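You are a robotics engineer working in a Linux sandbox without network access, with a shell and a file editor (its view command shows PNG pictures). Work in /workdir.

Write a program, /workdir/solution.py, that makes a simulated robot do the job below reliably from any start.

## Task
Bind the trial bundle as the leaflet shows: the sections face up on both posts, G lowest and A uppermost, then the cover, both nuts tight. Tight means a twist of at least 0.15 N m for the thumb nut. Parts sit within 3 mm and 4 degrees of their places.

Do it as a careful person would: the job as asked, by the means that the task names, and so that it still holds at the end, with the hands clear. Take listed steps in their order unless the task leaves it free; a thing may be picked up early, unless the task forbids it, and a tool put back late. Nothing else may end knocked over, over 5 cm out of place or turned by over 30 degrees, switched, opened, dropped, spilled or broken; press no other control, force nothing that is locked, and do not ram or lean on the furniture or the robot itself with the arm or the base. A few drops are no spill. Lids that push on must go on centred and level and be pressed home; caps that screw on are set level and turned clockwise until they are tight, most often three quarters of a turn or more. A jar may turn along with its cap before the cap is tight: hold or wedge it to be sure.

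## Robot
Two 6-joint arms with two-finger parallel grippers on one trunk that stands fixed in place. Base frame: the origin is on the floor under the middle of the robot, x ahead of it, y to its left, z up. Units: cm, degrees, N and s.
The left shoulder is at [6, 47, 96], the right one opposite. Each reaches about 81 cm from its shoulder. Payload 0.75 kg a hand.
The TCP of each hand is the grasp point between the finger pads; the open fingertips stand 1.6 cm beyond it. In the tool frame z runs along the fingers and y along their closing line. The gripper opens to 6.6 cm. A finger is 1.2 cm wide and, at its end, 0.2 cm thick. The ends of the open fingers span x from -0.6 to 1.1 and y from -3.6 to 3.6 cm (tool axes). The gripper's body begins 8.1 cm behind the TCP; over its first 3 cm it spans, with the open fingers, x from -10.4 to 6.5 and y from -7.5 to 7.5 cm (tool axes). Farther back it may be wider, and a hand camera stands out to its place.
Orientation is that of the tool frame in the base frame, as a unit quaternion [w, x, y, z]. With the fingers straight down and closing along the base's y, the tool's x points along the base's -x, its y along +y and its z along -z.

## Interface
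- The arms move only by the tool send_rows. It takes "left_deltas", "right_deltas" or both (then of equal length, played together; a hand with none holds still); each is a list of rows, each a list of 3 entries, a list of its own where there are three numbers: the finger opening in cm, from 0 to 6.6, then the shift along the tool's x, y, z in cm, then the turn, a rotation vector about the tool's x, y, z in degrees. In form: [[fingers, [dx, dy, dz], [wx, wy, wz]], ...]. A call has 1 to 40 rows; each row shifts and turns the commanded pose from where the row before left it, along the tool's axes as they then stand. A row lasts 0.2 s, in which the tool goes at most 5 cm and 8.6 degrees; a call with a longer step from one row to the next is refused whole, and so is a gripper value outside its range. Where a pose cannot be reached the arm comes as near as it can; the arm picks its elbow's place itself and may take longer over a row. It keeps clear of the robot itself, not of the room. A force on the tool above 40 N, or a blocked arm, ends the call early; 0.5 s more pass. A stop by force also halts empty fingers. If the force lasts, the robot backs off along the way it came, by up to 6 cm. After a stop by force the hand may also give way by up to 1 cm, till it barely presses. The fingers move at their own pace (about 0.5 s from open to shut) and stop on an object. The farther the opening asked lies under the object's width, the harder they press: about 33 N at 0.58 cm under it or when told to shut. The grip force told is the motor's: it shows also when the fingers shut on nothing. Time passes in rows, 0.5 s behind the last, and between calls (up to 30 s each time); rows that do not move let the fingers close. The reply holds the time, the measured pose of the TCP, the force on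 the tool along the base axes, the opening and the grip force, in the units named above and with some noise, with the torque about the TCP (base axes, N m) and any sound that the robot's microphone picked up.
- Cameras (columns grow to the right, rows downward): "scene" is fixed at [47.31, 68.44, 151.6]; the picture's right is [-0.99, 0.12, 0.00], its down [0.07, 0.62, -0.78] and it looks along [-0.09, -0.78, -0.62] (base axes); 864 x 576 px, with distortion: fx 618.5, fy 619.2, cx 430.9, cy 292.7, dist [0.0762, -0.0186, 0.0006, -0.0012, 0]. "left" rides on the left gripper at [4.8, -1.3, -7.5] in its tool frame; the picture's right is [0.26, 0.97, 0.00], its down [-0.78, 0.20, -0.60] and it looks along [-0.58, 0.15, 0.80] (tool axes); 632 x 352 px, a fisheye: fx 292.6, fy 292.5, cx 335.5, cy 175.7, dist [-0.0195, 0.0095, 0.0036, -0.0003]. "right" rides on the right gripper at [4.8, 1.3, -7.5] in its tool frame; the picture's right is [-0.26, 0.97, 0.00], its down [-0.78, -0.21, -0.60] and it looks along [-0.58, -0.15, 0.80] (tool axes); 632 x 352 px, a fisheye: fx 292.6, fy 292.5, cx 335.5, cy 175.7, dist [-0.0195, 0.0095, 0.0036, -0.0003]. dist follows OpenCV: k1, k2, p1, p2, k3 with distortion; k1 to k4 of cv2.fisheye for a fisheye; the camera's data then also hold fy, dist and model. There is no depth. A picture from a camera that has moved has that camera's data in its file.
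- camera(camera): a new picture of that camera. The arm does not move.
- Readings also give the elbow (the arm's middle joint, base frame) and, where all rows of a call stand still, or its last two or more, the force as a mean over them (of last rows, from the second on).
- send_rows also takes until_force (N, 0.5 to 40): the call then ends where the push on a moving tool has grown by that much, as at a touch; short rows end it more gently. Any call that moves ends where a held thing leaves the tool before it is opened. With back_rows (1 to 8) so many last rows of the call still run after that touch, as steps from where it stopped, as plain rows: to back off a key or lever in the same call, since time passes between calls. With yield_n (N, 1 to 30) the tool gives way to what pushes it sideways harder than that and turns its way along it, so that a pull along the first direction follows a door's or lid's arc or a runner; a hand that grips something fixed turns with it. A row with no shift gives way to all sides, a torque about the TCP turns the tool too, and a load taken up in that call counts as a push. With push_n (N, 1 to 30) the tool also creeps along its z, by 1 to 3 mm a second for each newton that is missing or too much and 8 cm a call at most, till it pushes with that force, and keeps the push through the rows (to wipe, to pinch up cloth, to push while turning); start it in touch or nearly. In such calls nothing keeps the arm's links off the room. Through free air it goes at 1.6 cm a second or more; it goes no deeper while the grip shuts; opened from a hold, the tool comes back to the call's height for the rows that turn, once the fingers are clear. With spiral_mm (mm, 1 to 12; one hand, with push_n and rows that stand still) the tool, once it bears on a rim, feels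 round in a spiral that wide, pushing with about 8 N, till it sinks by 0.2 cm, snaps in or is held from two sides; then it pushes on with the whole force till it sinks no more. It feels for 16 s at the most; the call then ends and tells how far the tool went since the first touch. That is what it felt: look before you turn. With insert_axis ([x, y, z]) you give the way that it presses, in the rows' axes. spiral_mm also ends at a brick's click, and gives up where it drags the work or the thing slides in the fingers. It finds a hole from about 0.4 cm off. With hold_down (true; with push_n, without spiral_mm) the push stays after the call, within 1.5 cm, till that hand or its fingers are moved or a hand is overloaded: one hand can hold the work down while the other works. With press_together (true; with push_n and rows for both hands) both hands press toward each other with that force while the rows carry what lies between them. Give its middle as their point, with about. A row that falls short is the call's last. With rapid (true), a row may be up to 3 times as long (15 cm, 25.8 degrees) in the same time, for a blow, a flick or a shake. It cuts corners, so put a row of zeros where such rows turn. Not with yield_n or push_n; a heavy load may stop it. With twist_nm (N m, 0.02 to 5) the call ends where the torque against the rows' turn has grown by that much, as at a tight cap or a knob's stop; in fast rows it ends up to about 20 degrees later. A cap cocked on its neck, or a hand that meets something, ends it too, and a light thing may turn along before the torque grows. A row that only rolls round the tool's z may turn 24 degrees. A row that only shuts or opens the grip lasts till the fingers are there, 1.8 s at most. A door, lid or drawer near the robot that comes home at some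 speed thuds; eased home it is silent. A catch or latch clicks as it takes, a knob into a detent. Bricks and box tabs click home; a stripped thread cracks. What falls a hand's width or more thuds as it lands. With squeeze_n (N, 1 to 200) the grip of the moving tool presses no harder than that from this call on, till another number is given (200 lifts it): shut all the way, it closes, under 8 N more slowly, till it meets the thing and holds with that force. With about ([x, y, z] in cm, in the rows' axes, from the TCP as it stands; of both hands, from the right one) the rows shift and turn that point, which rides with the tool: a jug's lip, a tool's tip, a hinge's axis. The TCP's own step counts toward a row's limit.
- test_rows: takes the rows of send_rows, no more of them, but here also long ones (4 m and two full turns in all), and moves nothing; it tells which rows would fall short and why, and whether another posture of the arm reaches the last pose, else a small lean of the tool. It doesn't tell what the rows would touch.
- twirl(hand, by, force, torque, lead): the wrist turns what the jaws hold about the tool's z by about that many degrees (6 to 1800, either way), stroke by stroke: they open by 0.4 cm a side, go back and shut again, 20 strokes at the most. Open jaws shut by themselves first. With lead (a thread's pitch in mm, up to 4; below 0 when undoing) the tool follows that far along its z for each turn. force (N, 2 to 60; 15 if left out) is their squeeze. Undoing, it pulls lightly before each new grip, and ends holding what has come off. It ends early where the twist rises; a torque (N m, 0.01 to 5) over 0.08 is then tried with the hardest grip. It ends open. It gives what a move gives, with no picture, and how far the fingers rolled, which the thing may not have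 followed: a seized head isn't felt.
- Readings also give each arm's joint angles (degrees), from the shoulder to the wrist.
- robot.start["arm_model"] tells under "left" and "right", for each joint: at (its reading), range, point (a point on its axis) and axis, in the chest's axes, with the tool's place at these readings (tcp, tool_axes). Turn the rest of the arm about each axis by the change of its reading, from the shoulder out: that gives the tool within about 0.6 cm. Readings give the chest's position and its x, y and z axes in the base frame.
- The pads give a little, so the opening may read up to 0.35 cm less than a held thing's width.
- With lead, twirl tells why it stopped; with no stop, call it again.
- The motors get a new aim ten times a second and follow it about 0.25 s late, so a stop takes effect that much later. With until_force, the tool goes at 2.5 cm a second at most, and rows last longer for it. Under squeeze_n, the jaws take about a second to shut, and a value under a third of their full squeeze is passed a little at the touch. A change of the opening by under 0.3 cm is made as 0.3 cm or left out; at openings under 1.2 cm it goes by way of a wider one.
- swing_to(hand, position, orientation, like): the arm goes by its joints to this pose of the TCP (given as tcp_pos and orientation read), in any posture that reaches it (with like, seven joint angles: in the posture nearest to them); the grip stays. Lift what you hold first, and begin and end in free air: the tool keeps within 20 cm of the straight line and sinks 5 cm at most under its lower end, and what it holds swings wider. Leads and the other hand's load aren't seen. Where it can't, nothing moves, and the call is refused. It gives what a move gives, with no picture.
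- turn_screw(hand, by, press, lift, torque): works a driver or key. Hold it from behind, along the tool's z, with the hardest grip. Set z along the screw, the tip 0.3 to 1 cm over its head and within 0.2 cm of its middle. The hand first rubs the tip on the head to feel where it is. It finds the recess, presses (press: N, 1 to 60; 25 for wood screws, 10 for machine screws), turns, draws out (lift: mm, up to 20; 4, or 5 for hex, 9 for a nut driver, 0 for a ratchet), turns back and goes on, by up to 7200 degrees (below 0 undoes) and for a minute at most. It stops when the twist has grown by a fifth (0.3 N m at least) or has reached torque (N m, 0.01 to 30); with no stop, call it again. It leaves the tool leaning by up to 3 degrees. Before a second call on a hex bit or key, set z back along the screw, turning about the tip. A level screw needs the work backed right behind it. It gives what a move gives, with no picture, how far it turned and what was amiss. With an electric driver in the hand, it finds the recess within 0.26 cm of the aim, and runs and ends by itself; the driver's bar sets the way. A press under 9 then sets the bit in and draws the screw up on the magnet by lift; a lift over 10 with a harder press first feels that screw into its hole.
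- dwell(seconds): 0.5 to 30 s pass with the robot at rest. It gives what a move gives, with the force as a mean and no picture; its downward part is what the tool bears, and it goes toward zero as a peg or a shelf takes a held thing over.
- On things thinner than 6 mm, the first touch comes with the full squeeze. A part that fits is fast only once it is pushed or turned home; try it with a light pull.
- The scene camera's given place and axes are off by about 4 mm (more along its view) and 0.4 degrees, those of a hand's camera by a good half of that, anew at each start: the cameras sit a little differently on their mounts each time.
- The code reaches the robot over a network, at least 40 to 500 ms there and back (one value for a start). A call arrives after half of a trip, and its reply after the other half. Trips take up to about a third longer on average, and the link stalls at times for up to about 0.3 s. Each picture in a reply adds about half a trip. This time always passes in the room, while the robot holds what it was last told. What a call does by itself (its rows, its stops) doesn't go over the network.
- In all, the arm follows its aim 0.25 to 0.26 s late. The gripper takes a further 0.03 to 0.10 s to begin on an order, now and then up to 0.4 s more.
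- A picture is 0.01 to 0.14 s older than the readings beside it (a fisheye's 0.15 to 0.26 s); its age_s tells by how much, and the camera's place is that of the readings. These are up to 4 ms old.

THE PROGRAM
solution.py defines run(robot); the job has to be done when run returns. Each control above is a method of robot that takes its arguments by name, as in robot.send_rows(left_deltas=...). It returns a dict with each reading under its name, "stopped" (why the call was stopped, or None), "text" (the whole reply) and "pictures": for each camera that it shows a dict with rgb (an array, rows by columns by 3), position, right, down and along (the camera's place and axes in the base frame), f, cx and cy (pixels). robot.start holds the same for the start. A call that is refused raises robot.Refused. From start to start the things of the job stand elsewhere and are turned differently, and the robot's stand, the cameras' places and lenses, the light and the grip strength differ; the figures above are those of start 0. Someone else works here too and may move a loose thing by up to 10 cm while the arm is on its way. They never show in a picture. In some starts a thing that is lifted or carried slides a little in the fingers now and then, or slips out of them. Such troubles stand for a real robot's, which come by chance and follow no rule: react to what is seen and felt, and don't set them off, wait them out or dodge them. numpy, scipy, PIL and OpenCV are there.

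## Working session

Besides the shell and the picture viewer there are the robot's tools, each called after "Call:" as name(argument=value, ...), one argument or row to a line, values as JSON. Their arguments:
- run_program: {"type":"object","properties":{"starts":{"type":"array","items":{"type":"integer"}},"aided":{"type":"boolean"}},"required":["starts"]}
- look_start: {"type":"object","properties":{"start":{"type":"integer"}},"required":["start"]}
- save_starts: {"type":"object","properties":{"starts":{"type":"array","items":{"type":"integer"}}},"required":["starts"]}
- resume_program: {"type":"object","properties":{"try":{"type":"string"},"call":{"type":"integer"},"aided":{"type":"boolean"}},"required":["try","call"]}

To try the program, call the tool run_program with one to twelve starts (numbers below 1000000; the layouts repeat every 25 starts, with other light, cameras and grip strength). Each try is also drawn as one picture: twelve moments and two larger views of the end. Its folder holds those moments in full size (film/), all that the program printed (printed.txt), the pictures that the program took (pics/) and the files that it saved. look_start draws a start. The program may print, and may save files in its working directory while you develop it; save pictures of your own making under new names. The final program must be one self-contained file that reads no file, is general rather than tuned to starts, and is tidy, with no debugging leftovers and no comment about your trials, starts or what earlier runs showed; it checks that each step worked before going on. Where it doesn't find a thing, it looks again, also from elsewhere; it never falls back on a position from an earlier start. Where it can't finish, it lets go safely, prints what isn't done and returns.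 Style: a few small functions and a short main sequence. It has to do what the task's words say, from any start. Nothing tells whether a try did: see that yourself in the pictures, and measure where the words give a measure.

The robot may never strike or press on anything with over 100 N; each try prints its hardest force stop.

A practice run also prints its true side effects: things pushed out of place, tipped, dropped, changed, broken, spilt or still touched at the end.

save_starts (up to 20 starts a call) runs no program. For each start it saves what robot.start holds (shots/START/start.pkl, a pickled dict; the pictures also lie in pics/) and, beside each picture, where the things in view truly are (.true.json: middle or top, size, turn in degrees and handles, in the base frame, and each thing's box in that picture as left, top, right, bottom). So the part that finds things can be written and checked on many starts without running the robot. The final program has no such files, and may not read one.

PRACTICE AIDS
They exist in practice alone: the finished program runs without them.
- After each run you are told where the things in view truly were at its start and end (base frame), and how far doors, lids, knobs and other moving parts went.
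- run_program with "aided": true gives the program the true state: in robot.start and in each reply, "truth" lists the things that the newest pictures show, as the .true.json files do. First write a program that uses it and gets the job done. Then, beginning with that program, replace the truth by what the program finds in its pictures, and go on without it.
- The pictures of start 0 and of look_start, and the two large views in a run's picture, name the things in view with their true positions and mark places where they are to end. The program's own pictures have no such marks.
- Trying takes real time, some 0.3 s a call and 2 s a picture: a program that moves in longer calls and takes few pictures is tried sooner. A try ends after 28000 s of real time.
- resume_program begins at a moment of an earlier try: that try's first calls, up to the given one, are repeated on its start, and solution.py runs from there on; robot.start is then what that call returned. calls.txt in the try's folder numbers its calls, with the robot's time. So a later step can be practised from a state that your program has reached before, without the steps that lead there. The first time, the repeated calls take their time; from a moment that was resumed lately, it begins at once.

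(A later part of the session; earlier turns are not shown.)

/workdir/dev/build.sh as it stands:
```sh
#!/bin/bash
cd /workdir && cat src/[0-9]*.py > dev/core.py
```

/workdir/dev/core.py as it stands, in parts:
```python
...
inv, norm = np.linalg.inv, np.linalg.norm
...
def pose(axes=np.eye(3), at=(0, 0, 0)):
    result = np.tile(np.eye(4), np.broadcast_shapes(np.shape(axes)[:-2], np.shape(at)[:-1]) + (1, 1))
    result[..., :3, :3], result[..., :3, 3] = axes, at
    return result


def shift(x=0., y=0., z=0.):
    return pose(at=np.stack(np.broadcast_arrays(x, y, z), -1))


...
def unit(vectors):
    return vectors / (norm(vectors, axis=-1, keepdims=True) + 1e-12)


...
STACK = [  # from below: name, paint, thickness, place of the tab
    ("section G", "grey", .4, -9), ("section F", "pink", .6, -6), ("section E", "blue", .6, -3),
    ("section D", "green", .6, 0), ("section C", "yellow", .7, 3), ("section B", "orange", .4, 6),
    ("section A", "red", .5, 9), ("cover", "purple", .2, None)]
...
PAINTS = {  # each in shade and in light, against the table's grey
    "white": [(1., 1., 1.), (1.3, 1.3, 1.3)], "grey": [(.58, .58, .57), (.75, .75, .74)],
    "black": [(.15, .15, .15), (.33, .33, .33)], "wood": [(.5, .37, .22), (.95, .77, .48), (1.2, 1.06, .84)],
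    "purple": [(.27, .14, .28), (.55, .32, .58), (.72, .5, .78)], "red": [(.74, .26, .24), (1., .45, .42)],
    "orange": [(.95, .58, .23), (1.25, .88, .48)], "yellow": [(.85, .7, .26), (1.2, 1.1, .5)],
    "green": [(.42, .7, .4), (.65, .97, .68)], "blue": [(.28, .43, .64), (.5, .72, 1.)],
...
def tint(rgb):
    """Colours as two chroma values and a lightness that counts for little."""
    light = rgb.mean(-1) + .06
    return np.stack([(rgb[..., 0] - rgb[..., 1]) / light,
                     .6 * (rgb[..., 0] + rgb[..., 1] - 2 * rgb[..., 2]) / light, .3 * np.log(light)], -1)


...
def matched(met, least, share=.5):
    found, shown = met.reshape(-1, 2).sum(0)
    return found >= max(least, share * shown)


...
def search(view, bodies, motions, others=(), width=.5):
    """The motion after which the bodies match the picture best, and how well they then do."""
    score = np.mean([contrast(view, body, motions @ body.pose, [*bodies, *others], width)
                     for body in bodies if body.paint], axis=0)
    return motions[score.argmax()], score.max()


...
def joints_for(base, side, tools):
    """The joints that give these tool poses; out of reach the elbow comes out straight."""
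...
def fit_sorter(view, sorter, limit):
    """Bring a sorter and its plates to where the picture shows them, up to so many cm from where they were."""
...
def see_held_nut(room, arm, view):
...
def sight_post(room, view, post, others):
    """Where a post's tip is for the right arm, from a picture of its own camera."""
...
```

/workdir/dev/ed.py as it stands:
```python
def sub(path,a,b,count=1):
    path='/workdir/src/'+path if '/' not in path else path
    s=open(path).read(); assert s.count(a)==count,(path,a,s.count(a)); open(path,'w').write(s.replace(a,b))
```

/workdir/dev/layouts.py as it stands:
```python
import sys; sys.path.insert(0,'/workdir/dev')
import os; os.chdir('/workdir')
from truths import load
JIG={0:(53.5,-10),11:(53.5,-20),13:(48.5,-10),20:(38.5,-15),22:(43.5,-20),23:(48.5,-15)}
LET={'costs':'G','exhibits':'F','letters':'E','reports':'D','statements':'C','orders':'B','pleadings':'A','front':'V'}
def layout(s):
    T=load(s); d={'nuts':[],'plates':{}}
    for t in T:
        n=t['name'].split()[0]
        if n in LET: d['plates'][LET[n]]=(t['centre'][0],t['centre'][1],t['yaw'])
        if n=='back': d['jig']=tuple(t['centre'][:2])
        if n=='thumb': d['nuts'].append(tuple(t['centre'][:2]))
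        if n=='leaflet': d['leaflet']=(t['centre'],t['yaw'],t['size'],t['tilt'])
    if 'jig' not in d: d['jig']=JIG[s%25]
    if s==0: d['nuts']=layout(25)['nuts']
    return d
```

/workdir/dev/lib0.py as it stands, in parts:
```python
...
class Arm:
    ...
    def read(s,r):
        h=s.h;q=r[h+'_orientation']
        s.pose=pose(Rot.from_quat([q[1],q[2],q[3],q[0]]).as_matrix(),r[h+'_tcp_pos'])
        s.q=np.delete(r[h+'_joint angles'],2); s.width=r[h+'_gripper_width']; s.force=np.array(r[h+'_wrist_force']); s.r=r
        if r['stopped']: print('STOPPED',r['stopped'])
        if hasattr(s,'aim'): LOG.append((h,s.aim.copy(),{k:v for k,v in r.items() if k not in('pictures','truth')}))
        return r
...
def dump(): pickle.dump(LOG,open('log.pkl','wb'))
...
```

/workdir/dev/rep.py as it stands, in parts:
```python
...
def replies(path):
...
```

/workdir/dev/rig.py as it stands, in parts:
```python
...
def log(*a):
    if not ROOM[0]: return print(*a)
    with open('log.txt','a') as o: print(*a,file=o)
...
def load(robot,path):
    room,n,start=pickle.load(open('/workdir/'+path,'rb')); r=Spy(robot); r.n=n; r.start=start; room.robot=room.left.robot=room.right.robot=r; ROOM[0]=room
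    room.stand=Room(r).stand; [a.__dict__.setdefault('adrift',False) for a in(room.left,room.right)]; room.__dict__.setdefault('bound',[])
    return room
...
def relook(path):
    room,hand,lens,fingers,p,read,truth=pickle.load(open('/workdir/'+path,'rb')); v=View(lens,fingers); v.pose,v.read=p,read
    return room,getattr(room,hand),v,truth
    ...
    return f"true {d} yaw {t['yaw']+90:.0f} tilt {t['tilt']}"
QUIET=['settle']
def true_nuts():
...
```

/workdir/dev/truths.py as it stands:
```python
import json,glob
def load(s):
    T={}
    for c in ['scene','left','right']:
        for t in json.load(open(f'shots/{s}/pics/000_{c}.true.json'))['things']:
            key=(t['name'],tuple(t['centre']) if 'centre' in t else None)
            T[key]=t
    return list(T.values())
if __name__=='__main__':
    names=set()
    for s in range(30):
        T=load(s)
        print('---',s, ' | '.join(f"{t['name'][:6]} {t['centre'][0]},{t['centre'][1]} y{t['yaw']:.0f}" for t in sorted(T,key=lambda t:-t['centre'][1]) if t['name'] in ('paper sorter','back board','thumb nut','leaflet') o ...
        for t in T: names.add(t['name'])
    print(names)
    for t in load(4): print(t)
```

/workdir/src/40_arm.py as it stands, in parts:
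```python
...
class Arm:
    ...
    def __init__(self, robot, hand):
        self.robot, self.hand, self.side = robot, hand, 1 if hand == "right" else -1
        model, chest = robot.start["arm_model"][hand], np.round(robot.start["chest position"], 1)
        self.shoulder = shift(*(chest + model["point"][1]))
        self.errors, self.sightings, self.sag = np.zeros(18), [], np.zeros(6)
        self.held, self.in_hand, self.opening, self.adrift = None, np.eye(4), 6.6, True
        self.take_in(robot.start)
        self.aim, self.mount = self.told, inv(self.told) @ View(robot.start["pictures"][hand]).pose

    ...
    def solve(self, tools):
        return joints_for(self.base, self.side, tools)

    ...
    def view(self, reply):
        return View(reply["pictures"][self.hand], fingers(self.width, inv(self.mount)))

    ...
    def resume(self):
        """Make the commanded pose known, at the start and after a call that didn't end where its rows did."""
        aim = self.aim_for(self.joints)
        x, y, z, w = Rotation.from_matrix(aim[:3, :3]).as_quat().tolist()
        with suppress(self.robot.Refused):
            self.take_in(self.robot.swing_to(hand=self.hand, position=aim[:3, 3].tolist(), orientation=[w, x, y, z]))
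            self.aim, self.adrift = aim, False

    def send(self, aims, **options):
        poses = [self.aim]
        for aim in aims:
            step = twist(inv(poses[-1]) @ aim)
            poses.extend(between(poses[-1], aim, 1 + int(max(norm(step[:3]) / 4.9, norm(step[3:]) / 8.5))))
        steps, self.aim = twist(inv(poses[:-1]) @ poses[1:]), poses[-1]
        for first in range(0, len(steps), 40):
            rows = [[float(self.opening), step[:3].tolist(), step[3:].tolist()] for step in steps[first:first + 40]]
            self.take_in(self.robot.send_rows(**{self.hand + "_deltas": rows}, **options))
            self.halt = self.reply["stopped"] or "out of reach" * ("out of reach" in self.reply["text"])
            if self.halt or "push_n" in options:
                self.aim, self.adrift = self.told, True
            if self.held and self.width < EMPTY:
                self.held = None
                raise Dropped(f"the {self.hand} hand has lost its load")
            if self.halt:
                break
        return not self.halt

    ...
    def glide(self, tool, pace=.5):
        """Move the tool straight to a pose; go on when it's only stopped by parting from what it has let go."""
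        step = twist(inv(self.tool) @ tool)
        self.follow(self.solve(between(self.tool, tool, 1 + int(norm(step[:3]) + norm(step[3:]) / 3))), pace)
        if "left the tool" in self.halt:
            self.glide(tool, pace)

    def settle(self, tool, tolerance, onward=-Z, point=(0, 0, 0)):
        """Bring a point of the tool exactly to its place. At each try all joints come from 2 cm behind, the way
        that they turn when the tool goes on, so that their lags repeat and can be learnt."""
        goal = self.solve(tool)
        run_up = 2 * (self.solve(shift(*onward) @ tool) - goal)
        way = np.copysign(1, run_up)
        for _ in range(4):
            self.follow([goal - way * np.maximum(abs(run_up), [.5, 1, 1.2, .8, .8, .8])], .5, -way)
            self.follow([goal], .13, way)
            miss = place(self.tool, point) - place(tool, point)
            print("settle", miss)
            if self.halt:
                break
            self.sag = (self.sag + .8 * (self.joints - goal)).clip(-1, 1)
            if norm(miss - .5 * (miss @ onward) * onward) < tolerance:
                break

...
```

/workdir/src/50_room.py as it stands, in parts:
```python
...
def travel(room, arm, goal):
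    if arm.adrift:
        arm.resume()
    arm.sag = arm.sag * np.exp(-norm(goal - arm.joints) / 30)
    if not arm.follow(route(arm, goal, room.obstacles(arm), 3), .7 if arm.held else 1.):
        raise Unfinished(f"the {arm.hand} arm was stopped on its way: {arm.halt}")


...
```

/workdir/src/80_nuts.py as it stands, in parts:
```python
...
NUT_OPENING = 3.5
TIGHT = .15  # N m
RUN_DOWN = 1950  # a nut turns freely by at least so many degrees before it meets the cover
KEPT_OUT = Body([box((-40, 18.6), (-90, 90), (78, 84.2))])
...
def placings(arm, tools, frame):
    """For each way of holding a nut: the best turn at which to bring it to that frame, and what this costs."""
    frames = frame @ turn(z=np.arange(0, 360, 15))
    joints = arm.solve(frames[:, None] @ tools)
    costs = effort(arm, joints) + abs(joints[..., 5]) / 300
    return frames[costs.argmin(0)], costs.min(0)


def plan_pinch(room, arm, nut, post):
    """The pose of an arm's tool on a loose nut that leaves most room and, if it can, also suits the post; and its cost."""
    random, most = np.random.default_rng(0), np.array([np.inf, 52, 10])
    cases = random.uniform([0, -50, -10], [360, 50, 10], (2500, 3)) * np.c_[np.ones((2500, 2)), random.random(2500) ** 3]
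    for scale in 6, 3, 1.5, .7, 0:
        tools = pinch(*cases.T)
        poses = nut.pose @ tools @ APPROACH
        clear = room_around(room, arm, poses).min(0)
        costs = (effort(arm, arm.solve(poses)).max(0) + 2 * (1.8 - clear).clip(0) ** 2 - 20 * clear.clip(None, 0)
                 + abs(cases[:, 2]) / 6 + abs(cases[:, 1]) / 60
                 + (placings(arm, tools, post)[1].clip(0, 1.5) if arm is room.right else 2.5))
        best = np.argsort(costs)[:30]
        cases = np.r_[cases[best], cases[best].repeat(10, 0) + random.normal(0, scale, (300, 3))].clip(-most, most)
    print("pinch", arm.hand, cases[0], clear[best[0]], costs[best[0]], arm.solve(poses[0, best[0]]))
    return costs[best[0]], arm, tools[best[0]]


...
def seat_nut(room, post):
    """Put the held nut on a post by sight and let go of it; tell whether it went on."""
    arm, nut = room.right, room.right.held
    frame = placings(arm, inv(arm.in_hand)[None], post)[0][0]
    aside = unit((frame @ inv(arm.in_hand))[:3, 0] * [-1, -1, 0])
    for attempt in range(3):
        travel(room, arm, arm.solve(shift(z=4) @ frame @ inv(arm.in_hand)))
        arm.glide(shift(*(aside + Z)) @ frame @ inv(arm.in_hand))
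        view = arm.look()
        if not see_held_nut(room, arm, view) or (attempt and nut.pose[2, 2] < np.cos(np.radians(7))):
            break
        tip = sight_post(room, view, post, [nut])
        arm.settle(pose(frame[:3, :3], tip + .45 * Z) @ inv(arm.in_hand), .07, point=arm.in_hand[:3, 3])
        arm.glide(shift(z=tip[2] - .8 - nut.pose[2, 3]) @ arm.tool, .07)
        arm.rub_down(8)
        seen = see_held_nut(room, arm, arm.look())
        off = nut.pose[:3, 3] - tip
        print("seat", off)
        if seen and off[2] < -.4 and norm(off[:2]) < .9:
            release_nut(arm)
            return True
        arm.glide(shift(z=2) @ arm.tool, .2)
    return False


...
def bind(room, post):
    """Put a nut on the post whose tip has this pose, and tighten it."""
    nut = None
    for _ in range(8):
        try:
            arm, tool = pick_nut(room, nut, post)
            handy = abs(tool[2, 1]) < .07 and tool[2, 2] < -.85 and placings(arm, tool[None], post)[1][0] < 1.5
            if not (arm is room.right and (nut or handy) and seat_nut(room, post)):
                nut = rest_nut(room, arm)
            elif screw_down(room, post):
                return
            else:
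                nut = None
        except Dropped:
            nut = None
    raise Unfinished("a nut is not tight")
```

View /workdir/view/a.png

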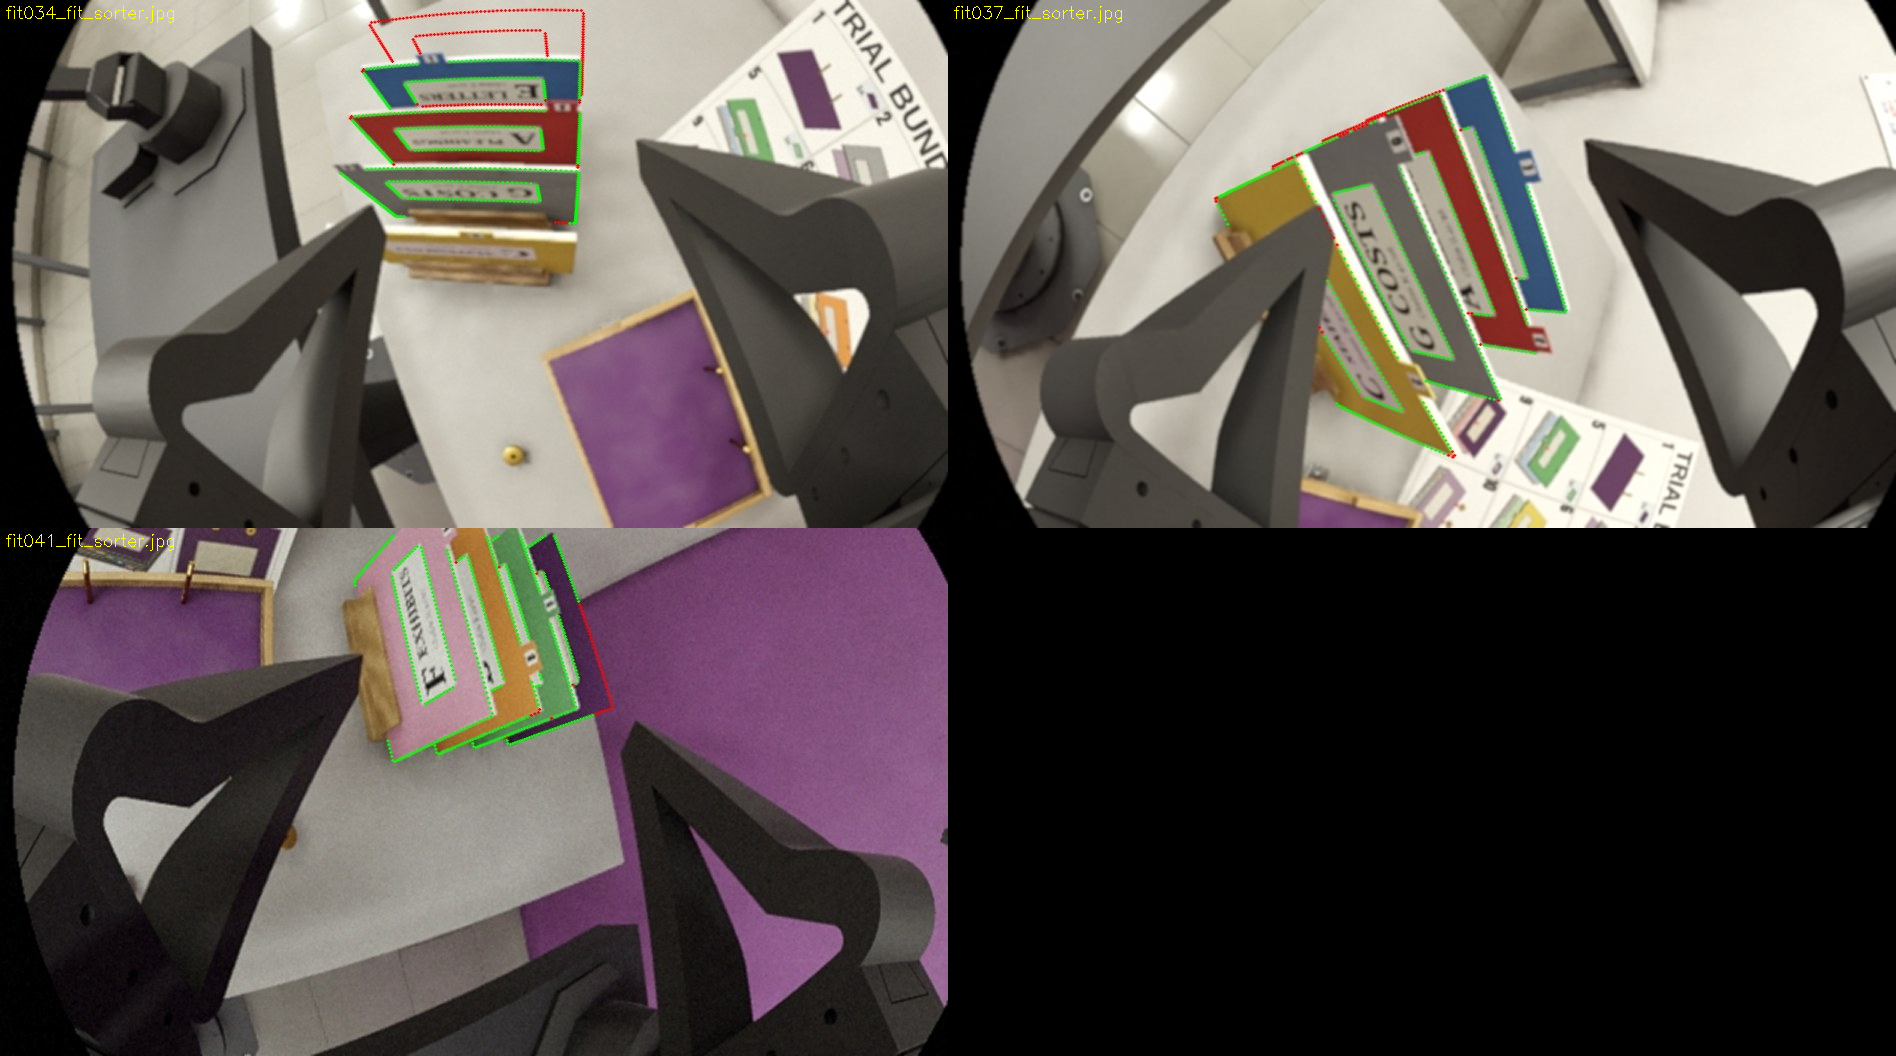

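```bash
cd /workdir && awk '/^#676 /,/^#679 /' runs/049_start511/replies.txt | grep -v "^left\|^chest" | cut -c1-200; grep "^6[78]\|^7[45]" runs/049_start511/quiet.txt; cat dev/s2.py | head -30; ls runs/049_start511 | grep -v "look\|fit"; sed -n '677,678p' runs/049_start511/calls.txt | cut -c1-600
```

```text
#676 send<follow<glide send_rows {'right_deltas': 4}
clock: 1423.2
right_tcp_pos: [41.31, -15.09, 80.36]
right_orientation: [0.163, 0.002, 0.986, -0.023]
right_wrist_force: [5.1, 4.5, -3.8]
right_torque: [0.14, -0.04, 0.04]
right_gripper_width: 2.11
right_grasp_force: 33.2
right_joint angles: [48.7, 31.4, 0.0, 98.5, -24.0, 42.0, 65.8]
right_elbow: [19.7, -31.4, 118.5]
right joints allow a turn about the tool's z of: [110.0, -240.0]
#677 send<follow<travel send_rows {'right_deltas': 13}
clock: 1427.3
right_tcp_pos: [58.75, -16.75, 90.86]
right_orientation: [0.15, -0.263, 0.953, 0.026]
right_wrist_force: [-9.6, -6.2, -1.8]
right_torque: [0.06, -0.13, 0.0]
right_gripper_width: 2.11
right_grasp_force: 32.7
right_joint angles: [30.3, 43.8, 0.0, 53.2, -1.7, 65.7, -0.1]
right_elbow: [27.59, -34.42, 113.59]
right joints allow a turn about the tool's z of: [170.0, -170.0]
#678 send<follow<glide send_rows {'right_deltas': 2}
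clock: 1428.5
right_tcp_pos: [59.63, -16.21, 87.75]
right_orientation: [0.149, -0.265, 0.952, 0.027]
right_wrist_force: [-9.6, -5.9, -0.8]
right_torque: [-0.1, 0.14, 0.01]
right_gripper_width: 2.11
right_grasp_force: 32.8
right_joint angles: [30.3, 48.1, 0.0, 51.1, -1.5, 63.6, -0.3]
right_elbow: [28.7, -33.69, 111.6]
right joints allow a turn about the tool's z of: [170.0, -170.0]
#679 look<look<seat_nut dwell {'seconds': 0.5}
74 settle [ 0.02  0.07 -0.04]
671 settle [-0.25 -0.35 -0.23]
673 settle [-0.14 -0.08 -0.01]
682 settle [-0.55 -0.53 -0.61]
684 settle [-0.71 -0.45 -0.97]
686 settle [-0.64 -0.47 -0.95]
688 settle [-0.67 -0.41 -0.96]
743 settle [-0.1  -0.07 -0.12]
752 settle [-0.14 -0.18 -0.41]
754 settle [-0.08 -0.03 -0.23]
756 settle [0.01 0.06 0.02]
from rig import *
import re,collections
S=collections.defaultdict(list); ALL=[]
for d in sorted(glob.glob('/workdir/runs/04[18]_start*')):
    R={int(m[1]):(m[2],m[3]) for m in re.finditer(r'^#(\d+) (\S+) (.*)',open(d+'/replies.txt').read(),re.M)}
    Q=[(int(l.split()[0]),np.array(l[l.index('[')+1:-2].split(),float)) for l in open(d+'/quiet.txt')]
    looks=sorted(int(f.split('look')[-1][:-4]) for f in glob.glob(d+'/look*.pkl')); prev={'left':0,'right':0}
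    for n,m in Q:
        h='left' if 'left_d' in R[n][1] else 'right'; p,prev[h]=prev[h],n; l=max(x for x in looks if x<n)
        if l<p or not any('travel' in R[k][0] and h in R[k][1] for k in range(p+1,n)) or abs(m[2])>1.2: continue
        k=n
        while 'settle' in R.get(k,('',))[0]: k+=1
        room=pickle.load(open(f'{d}/look{l:03d}.pkl','rb'))[0]; arm=getattr(room,h)
        txt=open(d+'/replies.txt').read().split(f'\n#{n} ')[1]; q=np.delete(eval(re.search(h+r'_joint angles: (.*)',txt)[1]),2)
        pos=eval(re.search(h+r'_tcp_pos: (.*)',txt)[1]); w,*xyz=eval(re.search(h+r'_orientation: (.*)',txt)[1]); arm.told=pose(Rotation.from_quat([*xyz,w]).as_matrix(),pos); q=arm.joints
        pt=arm.in_hand[:3,3] if arm.held else np.zeros(3); dv=place(arm.links(q+arm.sag)[2],pt)-place(arm.links(q)[2],pt)
        S[R[k][0]].append([norm((m+(1-f)*dv)[:2]) for f in(1,.7,.5,.3,0)]); ALL.append(arm.sag)
for k,v in S.items(): print(k,len(v)); print(np.percentile(v,[50,90,100],axis=0))
print(np.mean(ALL,0),np.std(ALL,0))
calls.txt
ck_A.pkl
ck_B.pkl
ck_C.pkl
ck_D.pkl
ck_E.pkl
ck_F.pkl
ck_G.pkl
ck_n0.pkl
ck_n1.pkl
ck_r.pkl
ck_survey.pkl
film
film.png
log.txt
pics
printed.txt
quiet.txt
replies.txt
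solution.py
677 1427.3 s send_rows
678 1428.5 s send_rows
```

```bash
cd /workdir && cat > dev/ds1.py <<'E'
import sys,glob,re; sys.path.insert(0,'/workdir/dev')
from rig import *
d=sys.argv[1]; a,b=map(int,sys.argv[2:4])
for f in sorted(glob.glob(f'/workdir/runs/{d}/look*.pkl')):
    n=int(f.split('look')[-1][:-4])
    if a<=n<=b:
        room,hand=pickle.load(open(f,'rb'))[:2]; arm=room.right
        qa=joints_for(arm.shoulder,1,arm.aim); q=joints_for(arm.shoulder,1,arm.told)
        print(n,q,'q-aim',q-qa,'sag',arm.sag,(arm.told-arm.aim)[:3,3],arm.adrift)
E
python3 dev/ds1.py 049_start511 440 770; python3 dev/ds1.py 049_start519 590 640; grep -c "out of reach" runs/049_start*/replies.txt; grep -h "reach\|short" runs/049_start*/replies.txt | cut -c1-200 | sort | uniq -c | sort -rn | head
```

```text
447 [  13.56   34.55   87.81   57.87   62.   -109.76] q-aim [ 0.15  0.4   0.96 -0.49 -0.49 -0.26] sag [ 0.  0. -0.  0.  0. -0.] [-0.47 -0.13 -0.99] False
455 [32.61 32.62 72.99 -5.26 68.47 23.71] q-aim [-0.01  0.56  0.72 -0.32 -0.03  0.05] sag [ 0.  0.  0.  0. -0. -0.] [-0.27 -0.3  -0.9 ] False
466 [23.47 51.1  43.44 -0.46 78.92 -7.38] q-aim [-0.03  0.92  0.32 -0.33  0.49  0.33] sag [ 0.    0.04  0.11 -0.03 -0.06 -0.02] [-0.32 -0.29 -1.16] False
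478 [23.28 48.24 51.8  -0.72 72.77 -6.74] q-aim [ 0.01  0.01 -0.02 -0.    0.01  0.01] sag [ 0.08  0.65 -0.01 -0.26  0.19  0.35] [0.   0.01 0.  ] True
485 [ 17.98  52.02  42.84  14.43  83.22 -79.29] q-aim [-0.12  2.29  0.2  -0.18  0.02  0.25] sag [ 0.01  0.05 -0.   -0.02  0.02  0.03] [-0.28 -0.28 -2.45] False
665 [  4.39  13.52 137.03  76.97  56.53 -21.77] q-aim [-0.33 -0.18  0.63 -0.1  -0.2  -0.58] sag [-0.01 -0.03  0.03  0.   -0.02 -0.01] [-0.26 -0.24 -0.15] False
669 [ 49.08  31.6  100.2  -26.04  40.05  68.56] q-aim [ 0.08  1.3   1.12 -0.51 -0.52  0.6 ] sag [-0. -0.  0.  0. -0. -0.] [-0.6  -0.66 -1.54] False
680 [30.29 48.08 51.16 -1.49 63.39 -0.36] q-aim [-0.13 -0.81  3.42 -0.39 -0.88  0.3 ] sag [ 0.   -0.02  0.05 -0.04 -0.03  0.04] [-0.71 -0.72 -1.16] False
692 [29.9  45.37 59.32 -1.1  59.54 -0.72] q-aim [ 0.02  0.08 -0.15 -0.    0.07  0.02] sag [-0.15 -1.    1.   -0.36 -0.81  0.43] [0.02 0.03 0.  ] True
698 [ 30.39  66.76  16.53  -1.42 103.49  -0.52] q-aim [-0.08 -0.69  4.23  0.03 -1.91 -0.04] sag [-0.02 -0.11  0.11 -0.04 -0.09  0.05] [-0.28 -0.25 -1.42] False
710 [ 30.72  65.81  18.4   -1.38 102.37   0.79] q-aim [0. 0. 0. 0. 0. 0.] sag [-0.08 -1.    1.    0.03 -1.   -0.1 ] [0. 0. 0.] True
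716 [ 30.4   67.22  15.17  -1.67 103.4   -0.2 ] q-aim [-0.06 -0.21  2.22  0.01 -0.86  0.23] sag [-0.06 -0.77  0.77  0.02 -0.77 -0.08] [-0.2  -0.19 -0.89] False
728 [ 30.46  68.05  14.18  -1.79 105.84  -0.49] q-aim [0. 0. 0. 0. 0. 0.] sag [-0.08 -1.    1.   -0.18 -1.   -0.06] [0. 0. 0.] True
733 [  32.05   39.57   64.45   -4.52   75.81 -117.99] q-aim [ 0.15  2.88 -0.19 -0.02  0.35  0.12] sag [-0.   -0.01  0.01 -0.   -0.01 -0.  ] [-0.38 -0.08 -2.57] False
741 [ 28.57  25.12  87.04   5.01  52.61 -19.71] q-aim [ 0.18  2.47 -0.17 -0.19  0.5   0.09] sag [-0.    0.   -0.   -0.    0.01  0.01] [-0.32 -0.03 -2.16] False
750 [30.38 51.5  44.17 -1.22 68.34 -0.38] q-aim [ 0.02  0.56  0.67  0.24  0.5  -0.09] sag [ 0.    0.01  0.01 -0.02  0.02  0.03] [-0.48 -0.17 -1.08] False
760 [30.39 49.06 51.16 -1.47 62.05 -0.49] q-aim [-0.01  0.02 -0.06  0.    0.04 -0.01] sag [-0.07  0.34  0.18  0.15  0.23 -0.08] [0.01 0.   0.01] True
767 [ 20.69  54.15  43.41  29.65  74.41 -76.41] q-aim [-0.01  0.16  0.39 -0.4  -0.11  0.41] sag [-0.    0.02  0.01  0.01  0.01 -0.  ] [-0.08 -0.17 -0.46] False
596 [  4.19  12.77 136.59  78.02  55.42 -18.74] q-aim [ 0.56 -0.19 -0.57 -0.46 -0.03  1.32] sag [ 0.01  0.03 -0.03 -0.01  0.03  0.02] [0.13 0.27 0.21] False
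599 [-1.73 31.15 80.24 29.76 69.26 97.91] q-aim [ 0.53  0.5   0.05 -0.24  0.1   0.59] sag [ 0.  0. -0. -0.  0.  0.] [-0.2   0.4  -0.49] False
603 [  5.23  42.93  75.33  17.64  53.01 -62.72] q-aim [ 0.27  1.25 -0.05 -0.28  0.31  0.71] sag [ 0.  0. -0. -0.  0.  0.] [-0.45  0.17 -1.21] False
616 [29.97 51.29 44.64  0.69 67.86  1.61] q-aim [ 0.22  1.5  -1.5  -0.06  1.59  0.12] sag [ 0.03  0.02 -0.07 -0.04  0.05  0.07] [-0.24  0.11 -0.87] False
628 [30.08 49.31 50.57  0.23 60.42  1.93] q-aim [0. 0. 0. 0. 0. 0.] sag [ 0.12  1.   -1.   -0.37  1.    0.49] [0. 0. 0.] True
635 [ 18.6   54.9   43.04  36.66  75.17 -81.72] q-aim [-0.13  0.53 -0.24 -0.3   0.35  0.21] sag [ 0.01  0.05 -0.05 -0.02  0.05  0.02] [-0.02 -0.22 -0.5 ] False
640 [ 18.61  54.27  44.27  36.74  74.59 -82.28] q-aim [ 0.1  -0.1   0.99 -0.22 -0.23 -0.35] sag [ 0.    0.04 -0.04 -0.01  0.04  0.02] [-0.28 -0.05 -0.5 ] False
runs/049_start500/replies.txt:0
runs/049_start501/replies.txt:0
runs/049_start502/replies.txt:0
runs/049_start503/replies.txt:0
runs/049_start504/replies.txt:0
runs/049_start508/replies.txt:0
runs/049_start511/replies.txt:2
runs/049_start515/replies.txt:0
runs/049_start516/replies.txt:0
runs/049_start519/replies.txt:0
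runs/049_start521/replies.txt:0
runs/049_start524/replies.txt:0
      2 right hand out of reach, approached as far as the arm can: row 2 (row 2: joint 2 at its end (1 is at the shoulder); short by 0.0 cm and 0.0 degrees)
```

```bash
cd /workdir && cat > dev/sw1.py <<'E'
import re,glob,sys,numpy as np
O=[]
for d in sorted(sum((glob.glob(f'/workdir/runs/{r}_start*') for r in sys.argv[1:]),[])):
    B=re.split(r'\n(?=#\d+ )',open(d+'/replies.txt').read()); last={}; t0=0; prev=0
    for b in B:
        n=int(b[1:].split()[0])
        if n!=prev+1: print(d[14:],'refused',n-1,b.split()[1])
        prev=n; t=re.search(r'clock: (\S+)',b)
        for h in 'left','right':
            m=re.search(h+r'_joint angles: (.*)',b)
            if m:
                q=np.array(eval(m[1]))
                if 'swing_to' in b.split('\n')[0] and h in b.split('\n')[0] and h in last: O.append((float(t[1])-t0,*abs(q-last[h])))
                last[h]=q
        if t: t0=float(t[1])
print(len(O)); print(np.percentile(O,[10,50,90,100],axis=0).round(2))
E
python3 dev/sw1.py 048 049
```

```text
86
[[0.8  0.   0.   0.   0.   0.   0.   0.  ]
 [1.   0.   0.   0.   0.1  0.1  0.1  0.  ]
 [1.2  0.1  0.1  0.   0.45 0.45 0.55 0.4 ]
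 [2.3  0.4  0.4  0.   2.7  2.1  1.2  2.1 ]]
```

```bash
cd /workdir && cat > dev/se2.py <<'E'
import os; os.environ['OMP_NUM_THREADS']=os.environ['OPENBLAS_NUM_THREADS']='1'
import sys,glob,re; sys.path.insert(0,'/workdir/dev')
from rig import *
from layouts import layout
from multiprocessing import Pool
core.print=lambda *a:OUT.append(a)
OUT=[]
def one(a):
    d,n,off=a; room,arm,view,truth=relook(f'{d}/look{n:03d}.pkl'); J=layout(int(d.split('start')[1])%25)['jig']
    nut=arm.held; post=min((room.jig.pose@shift(*p+POST_TOP*Z) for p in POSTS),key=lambda p:norm((p-nut.pose)[:3,3]))
    T=[t for t in truth if t['name'].startswith('thumb')]; t=min(T,key=lambda t:norm(t['centre']-nut.pose[:3,3]))
    tp=np.array([J[0]+6.2,J[1]+np.sign(post[1,3]-room.jig.pose[1,3])*4,85.45]); toff=np.array(t['centre'])-.65*Z-tp
    seen=see_held_nut(room,arm,view); tip=sight_post(room,view,post,[nut])
    return d[5:],n,seen,off,nut.pose[:3,3]-tip,toff,t['tilt'],np.degrees(np.arccos(nut.pose[2,2])),OUT[-1][2]
if __name__=='__main__':
    J=[]
    for d in sorted(sum((glob.glob(f'runs/{r}_start*') for r in sys.argv[1:]),[])):
        J+=[(d,int(n),np.array(o.split(),float)) for n,o in re.findall(r'(\d+) seat \[(.*?)\]',open(d+'/log.txt').read())]
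    R=Pool(2).map(one,J); pickle.dump(R,open('/tmp/se2.pkl','wb'))
    on=[r for r in R if norm(r[5][:2])<.25 and r[5][2]<-.5]; print(len(R),len(on))
    for k in 3,4: print(np.percentile([[norm(r[k][:2]),r[k][2],r[7]] for r in on],[0,10,50,90,100],axis=0).T)
    for r in R:
        if not any(r is o for o in on) or norm(r[4][:2])>.3 or r[4][2]>-.45: print(*r[:7],round(r[7]),r[8])
E
time python3 dev/se2.py 040 041 048 049
```

```text
99 86
[[ 0.02  0.06  0.16  0.28  0.86]
 [-1.65 -0.98 -0.84 -0.69 -0.61]
 [ 0.06  0.32  0.78  1.98 23.86]]
[[ 0.05  0.12  0.45  0.9   1.32]
 [-1.79 -1.01 -0.79 -0.35 -0.09]
 [ 0.06  0.32  0.78  1.98 23.86]]
040_start12 451 True [ 0.13  0.   -0.97] [-0.44 -0.11 -0.98] [ 0.1  0.  -0.7] 0 2 [19 61  0  0  0  0]
040_start12 565 True [-0.05 -0.08 -0.79] [-0.7  -0.66 -0.27] [-0.1 -0.1 -0.7] 0 1 [33 58  0  3  0  0]
040_start16 472 True [ 0.05 -0.06 -0.9 ] [-0.39 -0.03 -0.95] [ 0.  -0.1 -0.7] 0 0 [30 65  0  0  0  0]
040_start19 553 True [ 0.11  0.05 -0.89] [-0.4  -0.02 -0.92] [ 0.1 -0.1 -0.7] 0 1 [33 72  0  0  0  0]
040_start19 705 True [-0.12 -0.03 -0.66] [-0.32 -0.32 -0.46] [ 0.1  0.1 -0.7] 0 1 [36 59  0  3  0  0]
040_start20 498 True [-0.03  0.18 -0.11] [ 0.51  0.97 -0.84] [ 0.8  1.  -0.9] 23 24 [48 67 17 19  0  0]
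040_start21 455 True [ 0.16  0.13 -0.97] [-0.36  0.02 -0.99] [ 0.1  0.  -0.7] 0 0 [26 62  0  0  0  0]
040_start22 447 True [ 0.19  0.11 -0.84] [-0.52  0.06 -0.82] [ 0.1  0.  -0.7] 0 1 [30 68  0  0  0  0]
040_start24 481 True [ 0.18  0.02 -0.88] [-0.39 -0.02 -0.89] [ 0.   0.  -0.7] 0 0 [31 61  0  0  0  0]
040_start25 494 True [ 0.18  0.04 -0.84] [-0.55  0.33 -0.5 ] [ 0.1  0.  -0.7] 0 1 [23 76  0  4  0  0]
040_start25 722 True [ 0.5   0.7  -0.99] [ 0.31  0.26 -0.93] [ 0.   0.1 -0.6] 0 4 [20 57  0  8  0  0]
040_start25 740 False [ 0.5   0.32 -0.96] [-0.27 -0.2  -0.52] [ 0.  -0.1 -0. ] 15 2 [30 60  7  8  0  0]
040_start25 777 True [-0.02 -0.02 -0.73] [-0.79 -0.52 -0.34] [ 0.   0.1 -0.7] 0 1 [30 64  1  6  0  0]
040_start30 519 True [-0.    0.09 -0.72] [-0.55 -0.13 -0.77] [ 0.1  0.1 -0.7] 0 3 [23 51  0  3  0  0]
040_start38 457 True [ 0.22  0.16 -0.92] [-0.5  -0.1  -0.95] [ 0.1  0.  -0.7] 0 0 [28 66  0  0  0  0]
040_start42 472 True [-0.08 -0.   -0.75] [-0.61 -0.06 -0.8 ] [-0.1 -0.1 -0.7] 0 1 [30 68  0  0  0  0]
040_start42 589 True [ 0.21  0.05 -0.96] [-0.54 -0.71 -0.12] [ 0.1  0.  -0.7] 0 1 [34 46  0  0  0  0]
041_start40 454 True [-0.08 -0.06 -0.69] [-0.61 -0.03 -0.7 ] [ 0.1 -0.1 -0.7] 0 1 [44 80  0  0  0  0]
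041_start49 555 True [ 0.06  0.02 -0.91] [-0.5  -0.02 -0.95] [ 0.1 -0.1 -0.7] 0 1 [31 67  0  0  0  0]
041_start50 452 True [ 0.69  0.31 -1.11] [-0.23 -0.59 -0.54] [ 0.1  0.  -0.7] 0 1 [19 68  1  4  0  0]
041_start50 682 True [ 0.16  0.1  -0.86] [-0.55 -0.16 -0.56] [ 0.1  0.1 -0.7] 0 1 [25 53  3  5  0  0]
041_start51 488 True [ 1.11  0.73 -1.11] [ 1.19  0.81 -1.12] [ 1.1  0.6 -1. ] 2 0 [70 94 24 36  0  0]
041_start51 626 True [-0.3  -0.18 -0.7 ] [-0.86 -0.36 -0.34] [-0.1  0.  -0.7] 0 1 [38 65  2  5  0  0]
041_start52 508 True [-0.06 -0.01 -0.91] [-0.5  -0.06 -0.94] [-0.1 -0.1 -0.7] 0 0 [38 68  0  0  0  0]
041_start52 677 True [ 0.21  0.19 -0.88] [ 0.39  0.37 -1.17] [ 0.1  0.1 -0.7] 0 2 [35 58  0  1  0  0]
041_start53 532 True [ 0.12  0.11 -1.01] [-0.49  0.   -1.01] [ 0.1  0.  -0.7] 0 2 [24 62  0  0  0  0]
041_start53 688 True [-0.11  0.04 -0.65] [-0.81 -0.46 -0.09] [ 0.   0.1 -0.6] 0 2 [37 55  0  2  0  0]
041_start56 624 True [ 0.15  0.08 -0.84] [-0.39 -0.11 -0.9 ] [ 0.1  0.  -0.7] 0 1 [53 99  5 10  0  0]
041_start57 503 True [ 0.1   0.05 -0.83] [-0.52 -0.07 -0.82] [ 0.   0.  -0.7] 0 1 [38 83  2  2  0  0]
041_start58 468 True [ 0.19  0.01 -1.02] [-0.41 -0.   -1.06] [ 0.1 -0.1 -0.7] 0 0 [31 72  0  0  0  0]
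041_start58 586 True [ 0.15  0.07 -0.97] [ 0.5   0.46 -1.29] [ 0.1  0.1 -0.7] 0 0 [37 55  1  1  0  0]
041_start59 537 True [ 0.16  0.02 -0.69] [-0.33 -0.02 -0.69] [-0.1 -0.2 -0.5] 24 24 [33 72  0  0  0  0]
041_start59 802 True [-0.06 -0.01 -0.69] [-0.24 -0.27 -0.52] [ 0.1  0.1 -0.7] 0 1 [34 54  0  1  0  0]
041_start60 466 True [ 0.07  0.2  -0.89] [-0.44 -0.04 -0.95] [ 0.   0.1 -0.7] 0 1 [35 62  0  0  0  0]
048_start300 526 True [-0.12 -0.06 -0.72] [-0.82  0.16 -0.4 ] [ 0.1 -0.1 -0.7] 0 3 [24 78  0  5  0  0]
048_start300 734 True [ 0.34  0.26 -0.83] [-0.47 -0.11 -0.54] [ 0.1  0.1 -0.7] 0 1 [ 3 51  0  8  0  0]
048_start301 549 True [ 1.27  0.61 -1.15] [ 1.31  0.61 -1.12] [ 1.4  0.5 -1. ] 8 8 [65 87 33 37  0  0]
048_start301 694 True [ 0.17  1.03 -0.88] [ 0.1   0.78 -0.81] [ 0.8  1.3 -1.1] 2 5 [17 53  4 12  0  0]
048_start301 712 True [-0.06 -0.02 -0.67] [-1.03 -0.84 -0.24] [ 0.  -0.1 -0.7] 0 1 [25 69  5  7  0  0]
048_start302 475 True [-0.01 -0.02 -0.91] [-0.58 -0.04 -0.94] [ 0.  -0.1 -0.6] 0 1 [29 67  0  0  0  0]
048_start302 630 True [ 0.08  0.08 -0.75] [ 0.3   0.35 -1.13] [ 0.1  0.  -0.7] 0 1 [36 49  0  0  0  0]
048_start303 441 True [ 0.02  0.01 -0.84] [-0.43 -0.06 -0.88] [-0.1 -0.1 -0.7] 0 1 [39 65  0  0  0  0]
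048_start307 541 True [-0.11  0.19 -0.77] [-0.61 -0.02 -0.75] [ 0.1  0.1 -0.7] 0 2 [34 76  0  0  0  0]
048_start308 559 True [ 0.19  0.12 -0.89] [-0.52 -0.05 -0.91] [ 0.   0.1 -0.7] 0 1 [21 54  0  0  0  0]
048_start309 445 True [ 0.22  0.13 -0.88] [-0.52 -0.04 -0.9 ] [ 0.1  0.  -0.7] 0 1 [28 64  0  0  0  0]
048_start310 457 True [ 0.6  -0.38 -0.39] [ 0.46 -1.38  0.  ] [ 1.7 -0.1 -0.8] 43 25 [45 72 10 19  0  0]
048_start310 475 False [ 0.08  1.05 -0.42] [-0.83  0.41 -0.32] [ 0.4  1.1 -0.1] 7 1 [ 37 118  10  17   0   0]
048_start310 489 False [ 0.19  0.97 -0.25] [-0.67  0.13 -0.05] [ 0.4  1.  -0. ] 7 1 [ 34 115   6  24   0   0]
048_start310 520 True [-0.08 -0.14 -0.68] [-0.6  -0.16 -0.7 ] [ 0.  -0.1 -0.7] 0 2 [33 69  0  0  0  0]
048_start310 639 True [ 0.14  0.02 -0.92] [-0.58 -0.54 -0.31] [ 0.1  0.1 -0.7] 0 2 [28 48  0  1  0  0]
048_start316 511 True [-0.01  0.04 -0.91] [-0.49  0.03 -0.93] [ 0.   0.  -0.7] 0 0 [29 67  0  0  0  0]
048_start319 480 False [ 0.11  0.04 -1.65] [-0.51 -0.11 -1.79] [ 0.  -0.1 -0.7] 0 1 [23 60  2 11  0  0]
048_start319 515 True [ 0.14  0.   -0.79] [-0.48 -0.05 -0.87] [ 0.1  0.  -0.7] 0 1 [28 66  0  0  0  0]
048_start320 554 True [ 0.13  0.21 -0.93] [-0.45 -0.   -1.  ] [ 0.1  0.1 -0.7] 0 0 [22 70  0  0  0  0]
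048_start320 680 True [-0.13 -0.17 -0.92] [-0.75 -0.53 -0.36] [ 0.1 -0.1 -0.7] 180 0 [32 52  0  0  0  0]
049_start500 471 True [ 0.22  0.03 -0.77] [-0.69 -0.68 -0.23] [ 0.1  0.  -0.7] 0 0 [23 73  0  5  0  0]
049_start500 691 True [ 0.54 -0.09 -0.06] [ 0.47 -0.17 -0.03] [ 0.7 -0.1 -0. ] 2 4 [47 63 15 19  0  0]
049_start500 705 True [-0.25 -0.15 -0.66] [-0.91 -0.8  -0.36] [ 0.  -0.1 -0.7] 0 0 [30 66  3  6  0  0]
049_start501 461 True [-0.38  0.08 -0.61] [-0.39  0.02 -0.57] [-0.1  0.  -0.7] 0 1 [ 65 108  15  17   0   0]
049_start503 448 True [ 0.15  0.08 -0.9 ] [-0.44 -0.06 -0.9 ] [ 0.1 -0.1 -0.7] 0 1 [27 64  0  0  0  0]
049_start503 626 True [ 0.01  0.14 -0.8 ] [-0.72 -0.65 -0.13] [ 0.   0.1 -0.7] 0 0 [36 53  0  1  0  0]
049_start511 478 True [ 0.05 -0.   -0.8 ] [-0.42 -0.05 -0.86] [-0.1 -0.1 -0.7] 0 1 [35 66  0  0  0  0]
049_start511 692 True [-1.04 -1.02 -0.93] [-1.29 -1.23 -0.85] [-1.3 -1.2 -0.9] 26 22 [25 70  4  7  0  0]
049_start511 710 True [-4.31 -2.13 -1.15] [-4.33 -2.14 -1.15] [-4.2 -2.  -1.1] 2 2 [77 98 15 19  0  0]
049_start511 728 True [-4.26 -2.44 -1.08] [-4.34 -2.47 -1.09] [-4.2 -2.4 -1.1] 1 3 [76 93  8 12  0  0]
049_start511 760 True [ 0.09  0.06 -0.82] [-0.19 -0.26 -0.58] [ 0.1  0.1 -0.7] 0 0 [33 50  1  3  0  0]
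049_start515 460 True [-0.04  0.21 -0.9 ] [-0.48 -0.07 -0.94] [-0.1  0.1 -0.7] 0 1 [38 64  0  0  0  0]
049_start516 477 True [ 0.07  0.03 -0.9 ] [-0.5  -0.05 -0.93] [-0.1 -0.1 -0.7] 0 0 [25 63  0  0  0  0]
049_start519 452 True [ 0.15  0.09 -0.9 ] [-0.54 -0.02 -0.9 ] [ 0.1  0.  -0.7] 0 1 [24 61  0  0  0  0]
049_start519 628 True [ 0.65  0.51 -0.4 ] [ 0.7   0.52 -0.41] [ 1.1  0.7 -0.5] 8 10 [43 52 12 19  0  0]
049_start521 462 True [ 0.06  0.11 -0.81] [-0.6  -0.08 -0.8 ] [ 0.1  0.1 -0.7] 0 2 [24 61  0  0  0  0]
049_start524 477 True [ 0.22  0.06 -1.01] [-0.4   0.03 -1.01] [ 0.   0.  -0.7] 0 2 [24 64  0  0  0  0]
real	1m33.200s
user	2m48.319s
sys	0m7.657s
```

```bash
cd /workdir && python3 - <<'E'
import sys; sys.path.insert(0,'dev')
from ed import sub
sub('40_arm.py',"self.held, self.in_hand, self.opening, self.adrift = None, np.eye(4), 6.6, True","self.held, self.in_hand, self.opening = None, np.eye(4), 6.6")
sub('40_arm.py','''"""Make the commanded pose known, at the start and after a call that didn't end where its rows did."""''','''"""Make the commanded pose known again: rows only shift it, and stops and contacts do so too."""''')
sub('40_arm.py',"self.aim, self.adrift = aim, False","self.aim = aim")
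sub('40_arm.py',"self.aim, self.adrift = self.told, True","self.aim = self.told")
sub('40_arm.py',"""        goal = self.solve(tool)
        run_up""","""        self.resume()
        goal = self.solve(tool)
        run_up""")
sub('40_arm.py',"""            if self.halt or "push_n" in options:""","""            print("lag", joints_for(self.shoulder, self.side, self.told) - joints_for(self.shoulder, self.side, self.aim))
            if self.halt or "push_n" in options:""")
sub('50_room.py',"""    if arm.adrift:
        arm.resume()
""","""    arm.resume()
""")
sub('80_nuts.py','''    frame = placings(arm, inv(arm.in_hand)[None], post)[0][0]
    aside = unit((frame @ inv(arm.in_hand))[:3, 0] * [-1, -1, 0])
    for attempt in range(3):
        travel(room, arm, arm.solve(shift(z=4) @ frame @ inv(arm.in_hand)))
        arm.glide(shift(*(aside + Z)) @ frame @ inv(arm.in_hand))
''','''    for attempt in range(3):
        (frame,), (cost,) = placings(arm, inv(arm.in_hand)[None], post)
        if attempt and cost > HANDY:
            break
        tool = frame @ inv(arm.in_hand)
        travel(room, arm, arm.solve(shift(z=4) @ tool))
        arm.glide(shift(*Z - unit(tool[:3, 0] * [1, 1, 0])) @ tool)
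''')
sub('80_nuts.py',"off[2] < -.4 and norm(off[:2]) < .9","off[2] < -.53 and norm(off[:2]) < .8")
sub('80_nuts.py',"[1].clip(0, 1.5) if","[1].clip(0, HANDY) if")
sub('80_nuts.py',"[1][0] < 1.5","[1][0] < HANDY")
sub('80_nuts.py',"TIGHT = .15  # N m\n","HANDY = 1.5  # the greatest effort at which a nut is brought to its post\nTIGHT = .15  # N m\n")
sub('/workdir/dev/rig.py',"QUIET=['settle']","QUIET=['settle','lag']")
E
cat > dev/so2.py <<'E'
"""shades of plates in survey looks"""
import os; os.environ['OMP_NUM_THREADS']=os.environ['OPENBLAS_NUM_THREADS']='1'
import sys,glob,re; sys.path.insert(0,'/workdir/dev')
from rig import *
from multiprocessing import Pool
def one(a):
    d,n=a; room,arm,view,truth=relook(f'{d}/look{n:03d}.pkl'); fin=pickle.load(open(d+'/ck_survey.pkl','rb'))[0]
    s=[s for s in fin.sorters if (s.pose[1,1]>0)==(arm.hand=='left')][0]; met=core.fit_sorter(view,s,2); O=[]
    for p,m in zip(s.plates,met):
        if matched(m,20,.28) and len(view.paints[p.paint])>len(PAINTS[p.paint]):
            sh=view.paints[p.paint][-1]; D={e[1]:norm(tint(np.float32(PAINTS[e[1]]))-tint(sh),axis=-1).min() for e in STACK}; own=D.pop(p.paint); k=min(D,key=D.get)
            O.append((p.paint,sh,own,k,D[k],d[5:],n))
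    return O
if __name__=='__main__':
    J=[]
    for d in sorted(sum((glob.glob(f'runs/{r}_start*') for r in sys.argv[1:]),[])):
        if os.path.exists(d+'/ck_survey.pkl'):
            m=re.search(r'survey at call (\d+)',open(d+'/log.txt').read())
            J+=[(d,int(n)) for n in re.findall(r'#(\d+) look<look<front_view camera',open(d+'/replies.txt').read()) if m and int(n)<=int(m[1])]
    R=sum(Pool(2).map(one,J),[]); pickle.dump(R,open('/tmp/so2.pkl','wb'))
    for e in STACK:
        r=[x for x in R if x[0]==e[1]]; S=np.array([x[1] for x in r]); w=min(r,key=lambda x:x[4]-x[2]); o=np.argsort(S.sum(1))
        print(e[1],len(r),S[o[0]],S[o[len(o)//2]],S[o[-1]],'own max %.2f'%max(x[2] for x in r),'worst',w[1],'%.2f %s %.2f'%w[2:5],*w[5:])
E
dev/build.sh; time python3 dev/so2.py 038 040 041 047 048 049
```

```text
grey 79 [0.45 0.43 0.42] [0.59 0.56 0.54] [0.79 0.78 0.76] own max 0.11 worst [0.78 0.75 0.73] 0.05 pink 0.22 048_start304 42
pink 92 [1.   0.73 0.83] [1.19 0.89 1.04] [1.29 1.05 1.23] own max 0.08 worst [1.11 0.9  1.01] 0.05 grey 0.21 038_start9 47
blue 79 [0.22 0.34 0.52] [0.28 0.42 0.64] [0.44 0.64 0.89] own max 0.10 worst [0.34 0.48 0.68] 0.10 purple 0.64 048_start300 30
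green 92 [0.37 0.66 0.37] [0.58 0.89 0.58] [0.7  1.06 0.73] own max 0.12 worst [0.57 0.87 0.55] 0.10 grey 0.49 041_start57 33
yellow 68 [0.62 0.46 0.18] [0.74 0.59 0.23] [0.87 0.76 0.43] own max 0.25 worst [0.68 0.51 0.25] 0.20 orange 0.19 049_start511 33
orange 92 [0.9  0.55 0.24] [1.14 0.79 0.37] [1.27 0.96 0.49] own max 0.16 worst [1.02 0.72 0.33] 0.12 yellow 0.19 048_start307 34
red 79 [0.61 0.18 0.16] [0.69 0.24 0.22] [0.92 0.35 0.3 ] own max 0.21 worst [0.71 0.28 0.24] 0.10 orange 0.49 041_start54 41
purple 85 [0.31 0.17 0.31] [0.45 0.23 0.49] [0.55 0.3  0.62] own max 0.24 worst [0.36 0.2  0.37] 0.08 pink 0.44 048_start310 34
real	0m18.209s
user	0m30.928s
sys	0m3.809s
```

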